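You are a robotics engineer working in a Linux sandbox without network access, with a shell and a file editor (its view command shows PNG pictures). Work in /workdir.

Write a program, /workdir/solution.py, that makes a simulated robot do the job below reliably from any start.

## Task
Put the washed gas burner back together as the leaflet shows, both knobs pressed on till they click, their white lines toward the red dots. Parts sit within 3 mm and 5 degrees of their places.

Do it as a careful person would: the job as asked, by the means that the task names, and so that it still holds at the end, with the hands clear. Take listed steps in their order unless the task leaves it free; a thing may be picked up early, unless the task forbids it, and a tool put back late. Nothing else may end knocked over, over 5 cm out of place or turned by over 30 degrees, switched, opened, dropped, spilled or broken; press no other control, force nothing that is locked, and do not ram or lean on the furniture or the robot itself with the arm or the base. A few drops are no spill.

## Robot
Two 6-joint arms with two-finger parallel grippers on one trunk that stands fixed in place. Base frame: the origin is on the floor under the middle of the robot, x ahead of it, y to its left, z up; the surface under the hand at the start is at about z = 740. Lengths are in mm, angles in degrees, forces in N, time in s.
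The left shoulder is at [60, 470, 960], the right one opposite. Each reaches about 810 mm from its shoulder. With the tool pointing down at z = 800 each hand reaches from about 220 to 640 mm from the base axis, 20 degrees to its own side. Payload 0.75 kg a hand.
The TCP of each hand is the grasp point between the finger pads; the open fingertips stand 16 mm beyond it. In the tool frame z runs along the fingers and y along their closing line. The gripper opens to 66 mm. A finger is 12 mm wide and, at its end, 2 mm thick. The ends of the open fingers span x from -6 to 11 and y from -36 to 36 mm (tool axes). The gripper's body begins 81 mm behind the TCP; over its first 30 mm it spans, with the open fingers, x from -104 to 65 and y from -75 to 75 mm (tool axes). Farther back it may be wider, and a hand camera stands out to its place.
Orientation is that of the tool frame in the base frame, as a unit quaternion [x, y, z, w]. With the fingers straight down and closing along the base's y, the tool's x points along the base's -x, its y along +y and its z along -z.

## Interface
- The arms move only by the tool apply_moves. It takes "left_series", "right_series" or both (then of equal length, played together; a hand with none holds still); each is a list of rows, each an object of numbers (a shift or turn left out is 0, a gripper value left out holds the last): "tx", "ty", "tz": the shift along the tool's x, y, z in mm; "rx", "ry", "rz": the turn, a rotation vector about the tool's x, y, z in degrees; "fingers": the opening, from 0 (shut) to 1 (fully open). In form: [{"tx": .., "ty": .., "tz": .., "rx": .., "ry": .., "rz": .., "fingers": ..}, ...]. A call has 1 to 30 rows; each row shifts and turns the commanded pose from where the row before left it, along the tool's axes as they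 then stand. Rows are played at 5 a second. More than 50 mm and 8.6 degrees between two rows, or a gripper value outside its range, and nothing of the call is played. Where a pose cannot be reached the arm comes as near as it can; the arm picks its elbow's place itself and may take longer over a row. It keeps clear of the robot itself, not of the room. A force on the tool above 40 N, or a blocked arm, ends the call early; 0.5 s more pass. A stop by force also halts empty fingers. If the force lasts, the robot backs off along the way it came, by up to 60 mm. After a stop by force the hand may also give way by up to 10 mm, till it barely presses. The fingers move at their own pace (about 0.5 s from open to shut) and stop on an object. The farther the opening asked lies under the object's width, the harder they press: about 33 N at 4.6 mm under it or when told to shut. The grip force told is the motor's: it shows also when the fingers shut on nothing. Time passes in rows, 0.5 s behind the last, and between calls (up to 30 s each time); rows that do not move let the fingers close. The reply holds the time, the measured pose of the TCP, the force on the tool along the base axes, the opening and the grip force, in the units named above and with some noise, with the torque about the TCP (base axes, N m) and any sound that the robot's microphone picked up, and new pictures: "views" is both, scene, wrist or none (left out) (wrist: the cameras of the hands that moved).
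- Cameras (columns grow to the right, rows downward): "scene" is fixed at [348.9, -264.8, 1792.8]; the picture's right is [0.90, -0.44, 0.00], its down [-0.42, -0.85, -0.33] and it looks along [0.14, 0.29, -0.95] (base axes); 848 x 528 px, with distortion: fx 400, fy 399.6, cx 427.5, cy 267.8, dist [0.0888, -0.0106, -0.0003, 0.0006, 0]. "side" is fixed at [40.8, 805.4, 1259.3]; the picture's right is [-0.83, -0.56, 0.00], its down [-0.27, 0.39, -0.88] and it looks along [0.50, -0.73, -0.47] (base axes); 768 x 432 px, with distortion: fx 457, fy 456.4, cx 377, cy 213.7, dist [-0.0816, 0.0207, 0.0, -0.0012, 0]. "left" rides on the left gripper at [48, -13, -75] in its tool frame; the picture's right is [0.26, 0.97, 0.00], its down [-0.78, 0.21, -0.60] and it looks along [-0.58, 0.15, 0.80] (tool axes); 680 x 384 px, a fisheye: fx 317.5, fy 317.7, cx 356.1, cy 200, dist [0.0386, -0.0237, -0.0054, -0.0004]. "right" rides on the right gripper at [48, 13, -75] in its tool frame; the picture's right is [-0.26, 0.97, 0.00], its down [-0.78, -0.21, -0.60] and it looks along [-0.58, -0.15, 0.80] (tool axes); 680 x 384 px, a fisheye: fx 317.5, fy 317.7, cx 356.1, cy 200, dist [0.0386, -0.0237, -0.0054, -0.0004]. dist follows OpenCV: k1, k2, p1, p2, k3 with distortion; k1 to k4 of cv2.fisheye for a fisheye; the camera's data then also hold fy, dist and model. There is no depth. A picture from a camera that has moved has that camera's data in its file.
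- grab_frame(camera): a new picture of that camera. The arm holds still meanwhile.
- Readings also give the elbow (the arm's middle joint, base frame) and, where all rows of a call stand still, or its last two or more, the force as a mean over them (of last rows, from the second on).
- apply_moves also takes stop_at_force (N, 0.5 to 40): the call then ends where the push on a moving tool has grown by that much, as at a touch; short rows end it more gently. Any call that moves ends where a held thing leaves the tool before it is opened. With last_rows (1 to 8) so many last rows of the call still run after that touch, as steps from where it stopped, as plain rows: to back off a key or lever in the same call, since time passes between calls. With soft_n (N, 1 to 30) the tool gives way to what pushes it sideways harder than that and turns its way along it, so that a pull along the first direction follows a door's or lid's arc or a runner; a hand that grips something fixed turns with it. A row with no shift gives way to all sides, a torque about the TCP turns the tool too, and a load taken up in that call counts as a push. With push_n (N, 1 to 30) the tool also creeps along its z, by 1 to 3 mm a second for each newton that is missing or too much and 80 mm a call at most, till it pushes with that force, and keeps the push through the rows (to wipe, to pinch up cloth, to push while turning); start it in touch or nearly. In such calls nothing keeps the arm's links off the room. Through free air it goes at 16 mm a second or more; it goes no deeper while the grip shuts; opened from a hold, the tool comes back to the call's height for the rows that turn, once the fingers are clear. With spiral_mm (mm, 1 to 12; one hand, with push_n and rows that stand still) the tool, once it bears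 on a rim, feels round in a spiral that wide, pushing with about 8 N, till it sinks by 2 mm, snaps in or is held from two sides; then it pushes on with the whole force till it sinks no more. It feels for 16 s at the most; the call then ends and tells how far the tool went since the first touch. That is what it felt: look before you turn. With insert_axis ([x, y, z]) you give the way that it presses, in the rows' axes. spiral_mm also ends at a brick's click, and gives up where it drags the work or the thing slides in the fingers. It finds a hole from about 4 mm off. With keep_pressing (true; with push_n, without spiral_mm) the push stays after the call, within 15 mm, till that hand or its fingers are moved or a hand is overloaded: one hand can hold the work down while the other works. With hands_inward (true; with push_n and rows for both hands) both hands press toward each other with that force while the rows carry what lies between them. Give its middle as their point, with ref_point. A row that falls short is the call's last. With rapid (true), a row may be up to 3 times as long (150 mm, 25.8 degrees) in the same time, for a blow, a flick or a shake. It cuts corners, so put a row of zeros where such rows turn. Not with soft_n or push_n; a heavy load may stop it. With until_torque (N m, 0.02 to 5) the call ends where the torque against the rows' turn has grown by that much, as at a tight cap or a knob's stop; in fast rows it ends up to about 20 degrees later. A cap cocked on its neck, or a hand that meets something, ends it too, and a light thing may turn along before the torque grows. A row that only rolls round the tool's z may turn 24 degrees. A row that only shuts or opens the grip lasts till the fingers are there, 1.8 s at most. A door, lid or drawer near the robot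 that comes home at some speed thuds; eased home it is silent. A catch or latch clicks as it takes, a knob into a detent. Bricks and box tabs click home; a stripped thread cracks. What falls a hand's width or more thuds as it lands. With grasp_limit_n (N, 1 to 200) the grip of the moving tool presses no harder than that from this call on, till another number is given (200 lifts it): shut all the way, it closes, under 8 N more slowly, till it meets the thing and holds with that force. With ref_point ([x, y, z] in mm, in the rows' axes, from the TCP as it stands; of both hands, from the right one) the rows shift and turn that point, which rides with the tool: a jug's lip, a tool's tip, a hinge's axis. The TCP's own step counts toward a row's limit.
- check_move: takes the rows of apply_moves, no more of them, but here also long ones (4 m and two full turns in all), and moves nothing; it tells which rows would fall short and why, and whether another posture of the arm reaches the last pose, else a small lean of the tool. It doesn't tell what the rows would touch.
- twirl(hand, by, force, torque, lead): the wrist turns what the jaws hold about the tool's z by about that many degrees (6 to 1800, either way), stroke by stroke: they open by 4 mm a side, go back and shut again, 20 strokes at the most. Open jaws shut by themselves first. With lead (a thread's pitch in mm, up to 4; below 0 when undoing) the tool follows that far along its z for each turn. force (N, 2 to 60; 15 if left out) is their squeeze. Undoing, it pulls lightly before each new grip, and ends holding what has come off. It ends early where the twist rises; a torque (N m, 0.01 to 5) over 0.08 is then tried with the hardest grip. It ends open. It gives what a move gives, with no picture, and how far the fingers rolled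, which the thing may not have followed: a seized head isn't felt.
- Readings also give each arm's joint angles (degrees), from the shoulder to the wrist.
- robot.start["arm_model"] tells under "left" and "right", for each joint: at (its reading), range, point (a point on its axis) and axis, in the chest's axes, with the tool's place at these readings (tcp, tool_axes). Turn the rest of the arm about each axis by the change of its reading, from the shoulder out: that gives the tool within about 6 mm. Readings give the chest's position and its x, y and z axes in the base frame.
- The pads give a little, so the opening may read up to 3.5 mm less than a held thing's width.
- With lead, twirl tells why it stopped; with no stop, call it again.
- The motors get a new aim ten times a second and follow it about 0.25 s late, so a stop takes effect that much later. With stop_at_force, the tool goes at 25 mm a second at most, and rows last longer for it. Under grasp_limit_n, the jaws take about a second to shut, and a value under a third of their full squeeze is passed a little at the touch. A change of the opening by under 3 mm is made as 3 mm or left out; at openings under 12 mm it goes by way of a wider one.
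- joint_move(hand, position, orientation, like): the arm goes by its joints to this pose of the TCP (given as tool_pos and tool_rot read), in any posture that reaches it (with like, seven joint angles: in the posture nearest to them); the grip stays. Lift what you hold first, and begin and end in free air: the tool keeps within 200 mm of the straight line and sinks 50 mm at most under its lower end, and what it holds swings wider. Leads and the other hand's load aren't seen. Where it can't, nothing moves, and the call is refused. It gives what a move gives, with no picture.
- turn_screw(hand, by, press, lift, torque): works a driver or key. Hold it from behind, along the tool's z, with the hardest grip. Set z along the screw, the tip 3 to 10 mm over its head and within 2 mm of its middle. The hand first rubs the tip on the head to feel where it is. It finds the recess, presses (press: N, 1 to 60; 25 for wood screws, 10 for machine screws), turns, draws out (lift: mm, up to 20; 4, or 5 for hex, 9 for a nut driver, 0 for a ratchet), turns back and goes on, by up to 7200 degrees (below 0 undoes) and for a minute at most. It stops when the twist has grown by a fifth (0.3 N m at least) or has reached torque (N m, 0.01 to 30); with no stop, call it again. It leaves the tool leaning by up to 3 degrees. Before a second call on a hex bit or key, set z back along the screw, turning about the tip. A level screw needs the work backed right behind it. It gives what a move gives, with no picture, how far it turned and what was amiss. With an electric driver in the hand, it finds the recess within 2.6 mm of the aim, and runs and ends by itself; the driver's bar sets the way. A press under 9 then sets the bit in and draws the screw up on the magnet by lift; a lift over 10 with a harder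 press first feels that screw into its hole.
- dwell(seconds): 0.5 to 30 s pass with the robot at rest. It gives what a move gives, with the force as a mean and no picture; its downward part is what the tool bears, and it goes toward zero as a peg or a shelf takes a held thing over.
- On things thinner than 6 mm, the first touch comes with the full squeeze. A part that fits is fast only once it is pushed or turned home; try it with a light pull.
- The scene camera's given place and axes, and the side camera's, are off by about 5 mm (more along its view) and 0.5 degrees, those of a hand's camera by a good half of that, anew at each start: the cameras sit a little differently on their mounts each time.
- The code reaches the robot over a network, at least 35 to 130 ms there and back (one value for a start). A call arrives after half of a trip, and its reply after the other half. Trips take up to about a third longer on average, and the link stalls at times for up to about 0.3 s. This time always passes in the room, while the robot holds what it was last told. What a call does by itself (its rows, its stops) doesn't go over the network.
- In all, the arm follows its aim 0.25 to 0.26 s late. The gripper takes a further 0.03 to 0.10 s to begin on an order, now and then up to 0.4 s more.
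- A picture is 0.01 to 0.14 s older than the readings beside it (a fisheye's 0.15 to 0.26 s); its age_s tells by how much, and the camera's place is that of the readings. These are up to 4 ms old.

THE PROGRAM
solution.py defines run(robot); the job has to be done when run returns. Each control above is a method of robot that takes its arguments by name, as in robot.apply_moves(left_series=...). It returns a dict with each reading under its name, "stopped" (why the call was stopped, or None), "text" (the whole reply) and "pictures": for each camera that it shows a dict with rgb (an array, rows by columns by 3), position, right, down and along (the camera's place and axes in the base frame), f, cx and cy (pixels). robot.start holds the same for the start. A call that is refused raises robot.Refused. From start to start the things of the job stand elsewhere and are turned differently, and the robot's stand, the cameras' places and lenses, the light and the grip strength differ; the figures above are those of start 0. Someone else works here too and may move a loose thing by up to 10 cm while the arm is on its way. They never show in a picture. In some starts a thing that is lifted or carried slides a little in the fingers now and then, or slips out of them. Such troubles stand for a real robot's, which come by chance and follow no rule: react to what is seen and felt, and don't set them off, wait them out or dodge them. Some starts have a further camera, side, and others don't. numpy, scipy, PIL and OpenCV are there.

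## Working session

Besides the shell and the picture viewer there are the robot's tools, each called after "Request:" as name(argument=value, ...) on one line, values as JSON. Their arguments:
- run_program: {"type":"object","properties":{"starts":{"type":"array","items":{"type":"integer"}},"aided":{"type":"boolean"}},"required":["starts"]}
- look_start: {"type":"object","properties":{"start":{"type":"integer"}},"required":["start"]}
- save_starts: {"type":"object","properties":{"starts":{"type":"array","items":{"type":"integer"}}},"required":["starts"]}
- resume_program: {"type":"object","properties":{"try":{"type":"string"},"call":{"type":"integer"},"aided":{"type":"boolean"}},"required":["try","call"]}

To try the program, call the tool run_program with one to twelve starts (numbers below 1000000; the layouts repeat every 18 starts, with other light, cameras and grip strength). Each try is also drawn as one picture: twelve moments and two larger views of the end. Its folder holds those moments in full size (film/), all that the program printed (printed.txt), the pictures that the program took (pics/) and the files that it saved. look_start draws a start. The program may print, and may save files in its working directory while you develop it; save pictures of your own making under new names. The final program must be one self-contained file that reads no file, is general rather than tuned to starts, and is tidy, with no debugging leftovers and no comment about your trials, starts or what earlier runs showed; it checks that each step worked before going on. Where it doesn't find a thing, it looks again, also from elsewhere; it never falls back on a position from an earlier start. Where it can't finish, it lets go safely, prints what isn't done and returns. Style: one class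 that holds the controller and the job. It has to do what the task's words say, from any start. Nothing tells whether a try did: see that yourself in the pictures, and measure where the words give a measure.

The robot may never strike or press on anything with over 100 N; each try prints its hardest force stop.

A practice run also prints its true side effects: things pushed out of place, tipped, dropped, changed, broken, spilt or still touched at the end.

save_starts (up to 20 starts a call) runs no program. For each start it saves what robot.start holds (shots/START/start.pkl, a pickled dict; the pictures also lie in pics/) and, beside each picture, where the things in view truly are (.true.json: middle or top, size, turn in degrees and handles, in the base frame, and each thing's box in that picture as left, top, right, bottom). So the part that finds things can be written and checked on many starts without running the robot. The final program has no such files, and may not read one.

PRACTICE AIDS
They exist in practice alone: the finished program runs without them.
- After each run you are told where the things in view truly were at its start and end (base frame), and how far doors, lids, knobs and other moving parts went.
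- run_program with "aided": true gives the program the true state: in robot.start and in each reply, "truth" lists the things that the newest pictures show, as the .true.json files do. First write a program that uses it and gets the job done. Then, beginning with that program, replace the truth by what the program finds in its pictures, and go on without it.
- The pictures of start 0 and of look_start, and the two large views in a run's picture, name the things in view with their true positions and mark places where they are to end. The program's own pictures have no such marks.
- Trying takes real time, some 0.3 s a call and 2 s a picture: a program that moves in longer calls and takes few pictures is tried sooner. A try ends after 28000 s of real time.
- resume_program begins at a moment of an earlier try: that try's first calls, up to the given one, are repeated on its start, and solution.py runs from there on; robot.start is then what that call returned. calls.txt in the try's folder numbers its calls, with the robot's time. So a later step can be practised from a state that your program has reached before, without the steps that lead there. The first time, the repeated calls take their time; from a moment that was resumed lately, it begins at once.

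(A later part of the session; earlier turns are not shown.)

Request:
run_program(starts=[180,182,183,184,185,187,189,192,195,197], aided=true)

```text
start 180: the program ran to its end; ended at 2066 s after 1104 calls; force stops 0; side effects: none; picture: runs/021_start180/film.png
truly, at the start (base frame, mm): boiling ring middle [526.0, 70.0, 791.0], turned -91.0 degrees; drip bowl middle [590.0, 328.0, 752.0], turned 6.0 degrees; mixer tube middle [437.0, 372.0, 755.0], turned 122.0 degrees; mixer tube middle [580.0, 477.0, 755.0], turned -45.0 degrees; burner head middle [414.0, 266.0, 770.0], turned 167.0 degrees; flame ring middle [448.0, -206.0, 750.0], turned -90.0 degrees; burner crown middle [512.0, -294.0, 757.0], turned -177.0 degrees; burner cap middle [398.0, -317.0, 752.0], turned 37.0 degrees; pan prong middle [578.0, -202.0, 790.0], turned -90.0 degrees; pan prong middle [638.0, -202.0, 790.0], turned -90.0 degrees; pan prong middle [578.0, -302.0, 790.0], turned -90.0 degrees; pan prong middle [638.0, -302.0, 790.0], turned -90.0 degrees; gas knob middle [367.0, 447.0, 756.0], turned 42.0 degrees; gas knob middle [455.0, 425.0, 756.0], turned -88.0 degrees; cream prong tray middle [523.0, -261.0, 751.0], turned -90.0 degrees; cream bowl tray middle [501.0, 352.0, 746.0], turned -88.0 degrees
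truly, at the end (base frame, mm): boiling ring middle [526.0, 70.0, 791.0], turned -91.0 degrees; drip bowl middle [545.0, 69.0, 819.0], turned 79.0 degrees; mixer tube middle [545.0, 84.0, 841.0], turned 0.0 degrees; burner head middle [546.0, 70.0, 848.0], turned -91.0 degrees; flame ring middle [546.0, 70.0, 864.0], turned -10.0 degrees; burner crown middle [546.0, 71.0, 870.0], turned 158.0 degrees; burner cap middle [546.0, 71.0, 884.0], turned -81.0 degrees; pan prong middle [577.0, -199.0, 761.0], turned 29.0 degrees; pan prong middle [597.0, 16.0, 856.0], turned -46.0 degrees; pan prong middle [599.0, 121.0, 856.0], turned 44.0 degrees; pan prong middle [491.0, 18.0, 856.0], turned -135.0 degrees; gas knob middle [408.0, 127.0, 822.0], turned -91.0 degrees; gas knob middle [406.0, 17.0, 822.0], turned -91.0 degrees; new cartridge middle [635.0, -710.0, 764.0], turned -90.0 degrees; swirl ring middle [640.0, -630.0, 754.0], turned -90.0 degrees; cream bowl tray middle [503.0, 351.0, 746.0], turned -88.0 degrees
FAILED pan prong no grasp takes the pan prong to its place
Not done: no grasp takes the pan prong to its place; not fitted: pan prong.

start 182: the program ran to its end; ended at 2246 s after 1017 calls; force stops 0; side effects: none; picture: runs/021_start182/film.png
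truly, at the start (base frame, mm): boiling ring middle [539.0, -57.0, 791.0], turned -93.0 degrees; drip bowl middle [621.0, 218.0, 752.0], turned -87.0 degrees; mixer tube middle [595.0, 342.0, 755.0], turned -87.0 degrees; mixer tube middle [634.0, 365.0, 755.0], turned -122.0 degrees; burner head middle [440.0, 163.0, 770.0], turned -145.0 degrees; flame ring middle [439.0, -278.0, 750.0], turned -62.0 degrees; burner crown middle [542.0, -426.0, 757.0], turned -117.0 degrees; burner cap middle [554.0, -301.0, 752.0], turned 43.0 degrees; pan prong middle [605.0, -270.0, 790.0], turned -90.0 degrees; pan prong middle [665.0, -270.0, 790.0], turned -90.0 degrees; pan prong middle [605.0, -370.0, 790.0], turned -90.0 degrees; pan prong middle [665.0, -370.0, 790.0], turned -90.0 degrees; gas knob middle [416.0, 321.0, 756.0], turned 101.0 degrees; gas knob middle [513.0, 318.0, 756.0], turned -87.0 degrees; cream bowl tray middle [560.0, 245.0, 746.0], turned -87.0 degrees; cream prong tray middle [550.0, -330.0, 751.0], turned -90.0 degrees
truly, at the end (base frame, mm): boiling ring middle [539.0, -57.0, 791.0], turned -93.0 degrees; drip bowl middle [559.0, -58.0, 819.0], turned -116.0 degrees; mixer tube middle [557.0, -73.0, 841.0], turned -65.0 degrees; mixer tube middle [559.0, -43.0, 841.0], turned 140.0 degrees; burner head middle [559.0, -57.0, 848.0], turned -48.0 degrees; flame ring middle [559.0, -58.0, 864.0], turned 159.0 degrees; burner crown middle [559.0, -58.0, 870.0], turned 165.0 degrees; burner cap middle [558.0, -58.0, 884.0], turned 101.0 degrees; pan prong middle [607.0, -111.0, 855.0], turned -48.0 degrees; pan prong middle [738.0, -256.0, 752.0], turned 170.0 degrees; pan prong middle [612.0, -9.0, 855.0], turned 42.0 degrees; pan prong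 middle [504.0, -107.0, 856.0], turned -137.0 degrees; gas knob middle [423.0, 4.0, 822.0], turned -94.0 degrees; gas knob middle [417.0, -106.0, 822.0], turned -93.0 degrees
FAILED pan prong no grasp takes the pan prong to its place
Not done: no grasp takes the pan prong to its place; not fitted: pan prong.

start 183: the program ran to its end; ended at 1818 s after 1047 calls; force stops 0; side effects: none; picture: runs/021_start183/film.png
truly, at the start (base frame, mm): boiling ring middle [475.0, -8.0, 791.0], turned -90.0 degrees; drip bowl middle [506.0, 264.0, 752.0], turned -85.0 degrees; mixer tube middle [437.0, 370.0, 755.0], turned 21.0 degrees; mixer tube middle [556.0, 371.0, 755.0], turned 101.0 degrees; burner head middle [355.0, 184.0, 770.0], turned 7.0 degrees; flame ring middle [375.0, -248.0, 750.0], turned -144.0 degrees; burner crown middle [363.0, -381.0, 757.0], turned -79.0 degrees; burner cap middle [298.0, -367.0, 753.0], turned -110.0 degrees; pan prong middle [504.0, -227.0, 790.0], turned -93.0 degrees; pan prong middle [564.0, -230.0, 790.0], turned -93.0 degrees; pan prong middle [499.0, -326.0, 790.0], turned -93.0 degrees; pan prong middle [558.0, -330.0, 790.0], turned -93.0 degrees; gas knob middle [298.0, 316.0, 756.0], turned 154.0 degrees; gas knob middle [364.0, 380.0, 756.0], turned -42.0 degrees; cream bowl tray middle [444.0, 288.0, 746.0], turned -85.0 degrees; cream prong tray middle [446.0, -283.0, 751.0], turned -93.0 degrees
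truly, at the end (base frame, mm): boiling ring middle [475.0, -8.0, 791.0], turned -90.0 degrees; drip bowl middle [494.0, -9.0, 819.0], turned -39.0 degrees; mixer tube middle [494.0, 6.0, 841.0], turned -144.0 degrees; mixer tube middle [494.0, -24.0, 841.0], turned -21.0 degrees; burner head middle [494.0, -8.0, 848.0], turned 120.0 degrees; flame ring middle [495.0, -8.0, 864.0], turned -174.0 degrees; burner crown middle [494.0, -8.0, 870.0], turned -123.0 degrees; burner cap middle [495.0, -8.0, 884.0], turned 145.0 degrees; pan prong middle [546.0, -60.0, 855.0], turned -45.0 degrees; pan prong middle [442.0, -59.0, 855.0], turned -135.0 degrees; pan prong middle [442.0, 44.0, 856.0], turned 135.0 degrees; pan prong middle [545.0, 43.0, 855.0], turned 45.0 degrees; gas knob middle [356.0, -63.0, 822.0], turned -91.0 degrees; gas knob middle [356.0, 47.0, 822.0], turned -90.0 degrees; spray rose middle [590.0, -605.0, 754.0], turned -90.0 degrees; swirl ring middle [590.0, -680.0, 754.0], turned -90.0 degrees
The burner is assembled.

start 184: the program ran to its end; ended at 1969 s after 1474 calls; force stops 0; side effects: none; picture: runs/021_start184/film.png
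truly, at the start (base frame, mm): boiling ring middle [475.0, 111.0, 791.0], turned -88.0 degrees; drip bowl middle [560.0, 370.0, 752.0], turned -90.0 degrees; mixer tube middle [540.0, 495.0, 755.0], turned -90.0 degrees; mixer tube middle [587.0, 512.0, 755.0], turned 14.0 degrees; burner head middle [415.0, 304.0, 770.0], turned -178.0 degrees; flame ring middle [435.0, -145.0, 750.0], turned 155.0 degrees; burner crown middle [503.0, -263.0, 757.0], turned -128.0 degrees; burner cap middle [357.0, -263.0, 753.0], turned 59.0 degrees; pan prong middle [549.0, -147.0, 790.0], turned -85.0 degrees; pan prong middle [609.0, -142.0, 790.0], turned -85.0 degrees; pan prong middle [557.0, -246.0, 790.0], turned -85.0 degrees; pan prong middle [617.0, -241.0, 790.0], turned -85.0 degrees; gas knob middle [440.0, 421.0, 756.0], turned 7.0 degrees; gas knob middle [457.0, 475.0, 756.0], turned -90.0 degrees; cream bowl tray middle [500.0, 400.0, 746.0], turned -90.0 degrees; cream prong tray middle [499.0, -211.0, 751.0], turned -85.0 degrees
truly, at the end (base frame, mm): boiling ring middle [475.0, 111.0, 791.0], turned -88.0 degrees; drip bowl middle [495.0, 111.0, 819.0], turned -137.0 degrees; mixer tube middle [495.0, 96.0, 841.0], turned -119.0 degrees; mixer tube middle [494.0, 127.0, 841.0], turned -125.0 degrees; burner head middle [495.0, 112.0, 848.0], turned -179.0 degrees; flame ring middle [495.0, 112.0, 864.0], turned -150.0 degrees; burner crown middle [495.0, 112.0, 870.0], turned -36.0 degrees; burner cap middle [495.0, 112.0, 884.0], turned -59.0 degrees; pan prong middle [548.0, 63.0, 856.0], turned -43.0 degrees; pan prong middle [441.0, 162.0, 855.0], turned 137.0 degrees; pan prong middle [444.0, 59.0, 855.0], turned -133.0 degrees; pan prong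 middle [544.0, 165.0, 855.0], turned 47.0 degrees; gas knob middle [358.0, 52.0, 822.0], turned -89.0 degrees; gas knob middle [355.0, 162.0, 822.0], turned -87.0 degrees; cream bowl tray middle [501.0, 400.0, 746.0], turned -90.0 degrees; new cartridge middle [635.0, -660.0, 764.0], turned -90.0 degrees
The burner is assembled.

start 185: the program ran to its end; ended at 2222 s after 1537 calls; force stops 0; side effects: none; picture: runs/021_start185/film.png
truly, at the start (base frame, mm): boiling ring middle [489.0, 1.0, 791.0], turned -87.0 degrees; drip bowl middle [556.0, 256.0, 752.0], turned -91.0 degrees; mixer tube middle [542.0, 357.0, 755.0], turned 149.0 degrees; mixer tube middle [622.0, 376.0, 755.0], turned -83.0 degrees; burner head middle [383.0, 223.0, 770.0], turned -6.0 degrees; flame ring middle [413.0, -254.0, 750.0], turned -24.0 degrees; burner crown middle [504.0, -382.0, 757.0], turned 1.0 degrees; burner cap middle [350.0, -368.0, 753.0], turned 162.0 degrees; pan prong middle [555.0, -220.0, 790.0], turned -90.0 degrees; pan prong middle [615.0, -220.0, 790.0], turned -90.0 degrees; pan prong middle [555.0, -320.0, 790.0], turned -90.0 degrees; pan prong middle [615.0, -320.0, 790.0], turned -90.0 degrees; gas knob middle [394.0, 352.0, 756.0], turned -137.0 degrees; gas knob middle [455.0, 362.0, 756.0], turned -91.0 degrees; cream bowl tray middle [496.0, 287.0, 746.0], turned -91.0 degrees; cream prong tray middle [500.0, -280.0, 751.0], turned -90.0 degrees
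truly, at the end (base frame, mm): boiling ring middle [489.0, 1.0, 791.0], turned -87.0 degrees; drip bowl middle [509.0, 1.0, 819.0], turned 179.0 degrees; mixer tube middle [509.0, -13.0, 841.0], turned -154.0 degrees; mixer tube middle [508.0, 17.0, 841.0], turned -154.0 degrees; burner head middle [509.0, 2.0, 848.0], turned 109.0 degrees; flame ring middle [509.0, 2.0, 864.0], turned 95.0 degrees; burner crown middle [509.0, 3.0, 870.0], turned -25.0 degrees; burner cap middle [509.0, 3.0, 884.0], turned -89.0 degrees; pan prong middle [563.0, -46.0, 855.0], turned -42.0 degrees; pan prong middle [558.0, 58.0, 856.0], turned 49.0 degrees; pan prong middle [461.0, -54.0, 856.0], turned -132.0 degrees; pan prong middle [453.0, 50.0, 856.0], turned 138.0 degrees; gas knob middle [367.0, 49.0, 822.0], turned -87.0 degrees; gas knob middle [374.0, -61.0, 822.0], turned -84.0 degrees; spray rose middle [640.0, -605.0, 754.0], turned -90.0 degrees; swirl ring middle [640.0, -680.0, 754.0], turned -90.0 degrees
The burner is assembled.

start 187: the program ran to its end; ended at 1783 s after 973 calls; force stops 0; side effects: none; picture: runs/021_start187/film.png
truly, at the start (base frame, mm): boiling ring middle [475.0, 107.0, 791.0], turned -84.0 degrees; drip bowl middle [520.0, 377.0, 752.0], turned -88.0 degrees; mixer tube middle [467.0, 493.0, 755.0], turned 89.0 degrees; mixer tube middle [538.0, 489.0, 755.0], turned -120.0 degrees; burner head middle [348.0, 370.0, 770.0], turned 125.0 degrees; flame ring middle [423.0, -97.0, 750.0], turned 180.0 degrees; burner crown middle [481.0, -240.0, 757.0], turned -79.0 degrees; burner cap middle [359.0, -232.0, 752.0], turned 20.0 degrees; pan prong middle [526.0, -120.0, 790.0], turned -91.0 degrees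; pan prong middle [586.0, -122.0, 790.0], turned -91.0 degrees; pan prong middle [523.0, -220.0, 790.0], turned -91.0 degrees; pan prong middle [583.0, -222.0, 790.0], turned -91.0 degrees; gas knob middle [341.0, 476.0, 756.0], turned -88.0 degrees; gas knob middle [413.0, 478.0, 756.0], turned -88.0 degrees; cream prong tray middle [469.0, -179.0, 751.0], turned -91.0 degrees; cream bowl tray middle [459.0, 405.0, 746.0], turned -88.0 degrees
truly, at the end (base frame, mm): boiling ring middle [475.0, 107.0, 791.0], turned -84.0 degrees; drip bowl middle [494.0, 108.0, 819.0], turned -86.0 degrees; mixer tube middle [492.0, 123.0, 841.0], turned 32.0 degrees; mixer tube middle [496.0, 93.0, 841.0], turned -136.0 degrees; burner head middle [494.0, 109.0, 848.0], turned 49.0 degrees; flame ring middle [494.0, 110.0, 864.0], turned -131.0 degrees; burner crown middle [494.0, 110.0, 870.0], turned -13.0 degrees; burner cap middle [495.0, 109.0, 884.0], turned 175.0 degrees; pan prong middle [540.0, 166.0, 856.0], turned 51.0 degrees; pan prong middle [448.0, 52.0, 855.0], turned -129.0 degrees; pan prong middle [552.0, 61.0, 856.0], turned -39.0 degrees; pan prong middle [436.0, 155.0, 856.0], turned 141.0 degrees; gas knob middle [351.0, 149.0, 822.0], turned -84.0 degrees; gas knob middle [362.0, 40.0, 822.0], turned -84.0 degrees; cream bowl tray middle [460.0, 405.0, 746.0], turned -88.0 degrees; new cartridge middle [585.0, -660.0, 764.0], turned -90.0 degrees
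The burner is assembled.

start 189: the program ran to its end; ended at 1634 s after 963 calls; force stops 0; side effects: none; picture: runs/021_start189/film.png
truly, at the start (base frame, mm): boiling ring middle [443.0, -56.0, 791.0], turned -87.0 degrees; drip bowl middle [512.0, 224.0, 752.0], turned -92.0 degrees; mixer tube middle [443.0, 328.0, 755.0], turned -23.0 degrees; mixer tube middle [544.0, 104.0, 751.0], turned 113.0 degrees; burner head middle [348.0, 199.0, 770.0], turned -151.0 degrees; flame ring middle [340.0, -308.0, 750.0], turned -167.0 degrees; burner crown middle [446.0, -320.0, 757.0], turned 179.0 degrees; burner cap middle [346.0, -430.0, 752.0], turned -76.0 degrees; pan prong middle [505.0, -313.0, 790.0], turned -93.0 degrees; pan prong middle [565.0, -316.0, 790.0], turned -93.0 degrees; pan prong middle [500.0, -413.0, 790.0], turned -93.0 degrees; pan prong middle [560.0, -416.0, 790.0], turned -93.0 degrees; gas knob middle [340.0, 334.0, 756.0], turned -92.0 degrees; gas knob middle [395.0, 335.0, 756.0], turned -100.0 degrees; cream bowl tray middle [453.0, 255.0, 746.0], turned -92.0 degrees; cream prong tray middle [447.0, -370.0, 751.0], turned -93.0 degrees
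truly, at the end (base frame, mm): boiling ring middle [443.0, -56.0, 791.0], turned -87.0 degrees; drip bowl middle [462.0, -55.0, 819.0], turned -133.0 degrees; mixer tube middle [463.0, -71.0, 841.0], turned 101.0 degrees; mixer tube middle [461.0, -40.0, 841.0], turned -127.0 degrees; burner head middle [462.0, -55.0, 848.0], turned -12.0 degrees; flame ring middle [462.0, -55.0, 864.0], turned 155.0 degrees; burner crown middle [463.0, -55.0, 870.0], turned 168.0 degrees; burner cap middle [463.0, -54.0, 884.0], turned -134.0 degrees; pan prong middle [517.0, -102.0, 856.0], turned -42.0 degrees; pan prong middle [512.0, 0.0, 856.0], turned 48.0 degrees; pan prong middle [408.0, -7.0, 855.0], turned 138.0 degrees; pan prong middle [413.0, -110.0, 856.0], turned -132.0 degrees; gas knob middle [321.0, -7.0, 822.0], turned -86.0 degrees; gas knob middle [327.0, -117.0, 822.0], turned -86.0 degrees; spray rose middle [590.0, -655.0, 754.0], turned -90.0 degrees; cream prong tray middle [448.0, -371.0, 751.0], turned -93.0 degrees
The burner is assembled.

start 192: the program ran to its end; ended at 1528 s after 825 calls; force stops 0; side effects: none; picture: runs/021_start192/film.png
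truly, at the start (base frame, mm): boiling ring middle [469.0, 100.0, 791.0], turned -92.0 degrees; drip bowl middle [520.0, 351.0, 752.0], turned 3.0 degrees; mixer tube middle [357.0, 429.0, 755.0], turned -32.0 degrees; mixer tube middle [677.0, 428.0, 751.0], turned -168.0 degrees; burner head middle [354.0, 316.0, 770.0], turned -134.0 degrees; flame ring middle [384.0, -130.0, 750.0], turned -90.0 degrees; burner crown middle [440.0, -217.0, 757.0], turned 180.0 degrees; burner cap middle [371.0, -268.0, 752.0], turned 100.0 degrees; pan prong middle [514.0, -126.0, 790.0], turned -90.0 degrees; pan prong middle [574.0, -126.0, 790.0], turned -90.0 degrees; pan prong middle [513.0, -226.0, 790.0], turned -90.0 degrees; pan prong middle [573.0, -226.0, 790.0], turned -90.0 degrees; gas knob middle [303.0, 443.0, 756.0], turned 18.0 degrees; gas knob middle [443.0, 488.0, 756.0], turned -63.0 degrees; cream prong tray middle [458.0, -185.0, 751.0], turned -90.0 degrees; cream bowl tray middle [444.0, 403.0, 746.0], turned -89.0 degrees
truly, at the end (base frame, mm): boiling ring middle [469.0, 100.0, 791.0], turned -92.0 degrees; drip bowl middle [487.0, 99.0, 819.0], turned 12.0 degrees; mixer tube middle [487.0, 84.0, 841.0], turned -124.0 degrees; mixer tube middle [488.0, 114.0, 841.0], turned 113.0 degrees; burner head middle [488.0, 99.0, 848.0], turned -168.0 degrees; flame ring middle [488.0, 100.0, 864.0], turned -63.0 degrees; burner crown middle [488.0, 100.0, 870.0], turned -123.0 degrees; burner cap middle [489.0, 100.0, 884.0], turned -111.0 degrees; pan prong middle [508.0, -137.0, 749.0], turned 1.0 degrees; pan prong middle [582.0, -103.0, 759.0], turned -116.0 degrees; pan prong middle [539.0, 45.0, 856.0], turned -47.0 degrees; pan prong middle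 [435.0, 49.0, 855.0], turned -137.0 degrees; gas knob middle [351.0, 158.0, 822.0], turned -91.0 degrees; gas knob middle [348.0, 48.0, 822.0], turned -91.0 degrees; cream bowl tray middle [444.0, 403.0, 746.0], turned -89.0 degrees; new cartridge middle [585.0, -660.0, 764.0], turned -90.0 degrees
FAILED pan prong no grasp takes the pan prong to its place
FAILED pan prong no grasp takes the pan prong to its place
Not done: no grasp takes the pan prong to its place; not fitted: pan prong.

start 195: the program ran to its end; ended at 2815 s after 826 calls; force stops 0; side effects: none; picture: runs/021_start195/film.png
truly, at the start (base frame, mm): boiling ring middle [443.0, 55.0, 791.0], turned -85.0 degrees; drip bowl middle [513.0, 306.0, 752.0], turned -91.0 degrees; mixer tube middle [411.0, 360.0, 755.0], turned -6.0 degrees; mixer tube middle [657.0, 373.0, 751.0], turned 4.0 degrees; burner head middle [362.0, 283.0, 770.0], turned -91.0 degrees; flame ring middle [378.0, -156.0, 750.0], turned 77.0 degrees; burner crown middle [442.0, -323.0, 757.0], turned -118.0 degrees; burner cap middle [322.0, -330.0, 752.0], turned 27.0 degrees; pan prong middle [505.0, -170.0, 790.0], turned -90.0 degrees; pan prong middle [565.0, -170.0, 790.0], turned -90.0 degrees; pan prong middle [505.0, -270.0, 790.0], turned -90.0 degrees; pan prong middle [565.0, -270.0, 790.0], turned -90.0 degrees; gas knob middle [343.0, 386.0, 756.0], turned 55.0 degrees; gas knob middle [447.0, 424.0, 756.0], turned -95.0 degrees; cream prong tray middle [450.0, -230.0, 751.0], turned -90.0 degrees; cream bowl tray middle [453.0, 337.0, 746.0], turned -91.0 degrees
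truly, at the end (base frame, mm): boiling ring middle [443.0, 55.0, 791.0], turned -85.0 degrees; drip bowl middle [461.0, 57.0, 819.0], turned -42.0 degrees; mixer tube middle [694.0, 273.0, 750.0], turned 69.0 degrees; burner head middle [463.0, 57.0, 848.0], turned 34.0 degrees; flame ring middle [463.0, 57.0, 864.0], turned 141.0 degrees; burner crown middle [463.0, 57.0, 870.0], turned -174.0 degrees; burner cap middle [463.0, 58.0, 884.0], turned -179.0 degrees; pan prong middle [519.0, 9.0, 856.0], turned -40.0 degrees; pan prong middle [567.0, -170.0, 790.0], turned -90.0 degrees; pan prong middle [415.0, 0.0, 856.0], turned -130.0 degrees; pan prong middle [548.0, -231.0, 755.0], turned -17.0 degrees; gas knob middle [343.0, 386.0, 756.0], turned 55.0 degrees; gas knob middle [447.0, 424.0, 756.0], turned -95.0 degrees; cream bowl tray middle [453.0, 337.0, 746.0], turned -91.0 degrees; new cartridge middle [585.0, -710.0, 764.0], turned -90.0 degrees; swirl ring middle [590.0, -630.0, 754.0], turned -90.0 degrees
FAILED mixer tube the mixer tube is nowhere to be seen
~~~~^^^^^^^^^^^^^^^^^^^^^^^^^^^^^^^^^^^^^^^^^^^^^^^^
                 None if arm.held else FULL_OPENING)
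                 ^^^^^^^^^^^^^^^^^^^^^^^^^^^^^^^^^^^
  File "solution.py", line 995, in _travel
    self._follow(arm, path, opening)
    ~~~~~~~~~~~~^^^^^^^^^^^^^^^^^^^^
  File "solution.py", line 909, in _follow
    self._play(arm, commands, opening)
    ~~~~~~~~~~^^^^^^^^^^^^^^^^^^^^^^^^
  File "solution.py", line 865, in _play
    reply = self.robot.apply_moves(**{arm.name + '_series': rows[first:first + 30]})
  File "solution.py", line 1830, in call
    if s.clock > LIMIT: raise TimeoutError('dev limit')
                        ^^^^^^^^^^^^^^^^^^^^^^^^^^^^^^^
TimeoutError: dev limit

start 197: the program ran to its end; ended at 1732 s after 989 calls; force stops 0; side effects: none; picture: runs/021_start197/film.png
truly, at the start (base frame, mm): boiling ring middle [470.0, -37.0, 791.0], turned -85.0 degrees; drip bowl middle [530.0, 218.0, 752.0], turned 165.0 degrees; mixer tube middle [387.0, 295.0, 755.0], turned 111.0 degrees; mixer tube middle [690.0, 222.0, 751.0], turned 28.0 degrees; burner head middle [321.0, 201.0, 770.0], turned -86.0 degrees; flame ring middle [362.0, -313.0, 750.0], turned -87.0 degrees; burner crown middle [400.0, -429.0, 757.0], turned -97.0 degrees; burner cap middle [450.0, -214.0, 753.0], turned 31.0 degrees; pan prong middle [505.0, -270.0, 790.0], turned -90.0 degrees; pan prong middle [565.0, -270.0, 790.0], turned -90.0 degrees; pan prong middle [505.0, -370.0, 790.0], turned -90.0 degrees; pan prong middle [565.0, -371.0, 790.0], turned -90.0 degrees; gas knob middle [325.0, 325.0, 756.0], turned -60.0 degrees; gas knob middle [410.0, 347.0, 756.0], turned -93.0 degrees; cream bowl tray middle [449.0, 270.0, 746.0], turned -93.0 degrees; cream prong tray middle [450.0, -330.0, 751.0], turned -90.0 degrees
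truly, at the end (base frame, mm): boiling ring middle [470.0, -37.0, 791.0], turned -85.0 degrees; drip bowl middle [489.0, -36.0, 819.0], turned -161.0 degrees; mixer tube middle [491.0, -51.0, 841.0], turned -108.0 degrees; mixer tube middle [488.0, -21.0, 841.0], turned -12.0 degrees; burner head middle [490.0, -36.0, 848.0], turned 49.0 degrees; flame ring middle [489.0, -36.0, 864.0], turned -142.0 degrees; burner crown middle [490.0, -35.0, 870.0], turned 44.0 degrees; burner cap middle [490.0, -35.0, 884.0], turned -68.0 degrees; pan prong middle [537.0, 21.0, 856.0], turned 51.0 degrees; pan prong middle [434.0, 11.0, 855.0], turned 140.0 degrees; pan prong middle [442.0, -91.0, 855.0], turned -130.0 degrees; pan prong middle [545.0, -83.0, 855.0], turned -40.0 degrees; gas knob middle [347.0, 7.0, 822.0], turned -85.0 degrees; gas knob middle [356.0, -102.0, 822.0], turned -83.0 degrees; spray rose middle [590.0, -655.0, 754.0], turned -90.0 degrees; swirl ring middle [590.0, -730.0, 754.0], turned -90.0 degrees
The burner is assembled.
```

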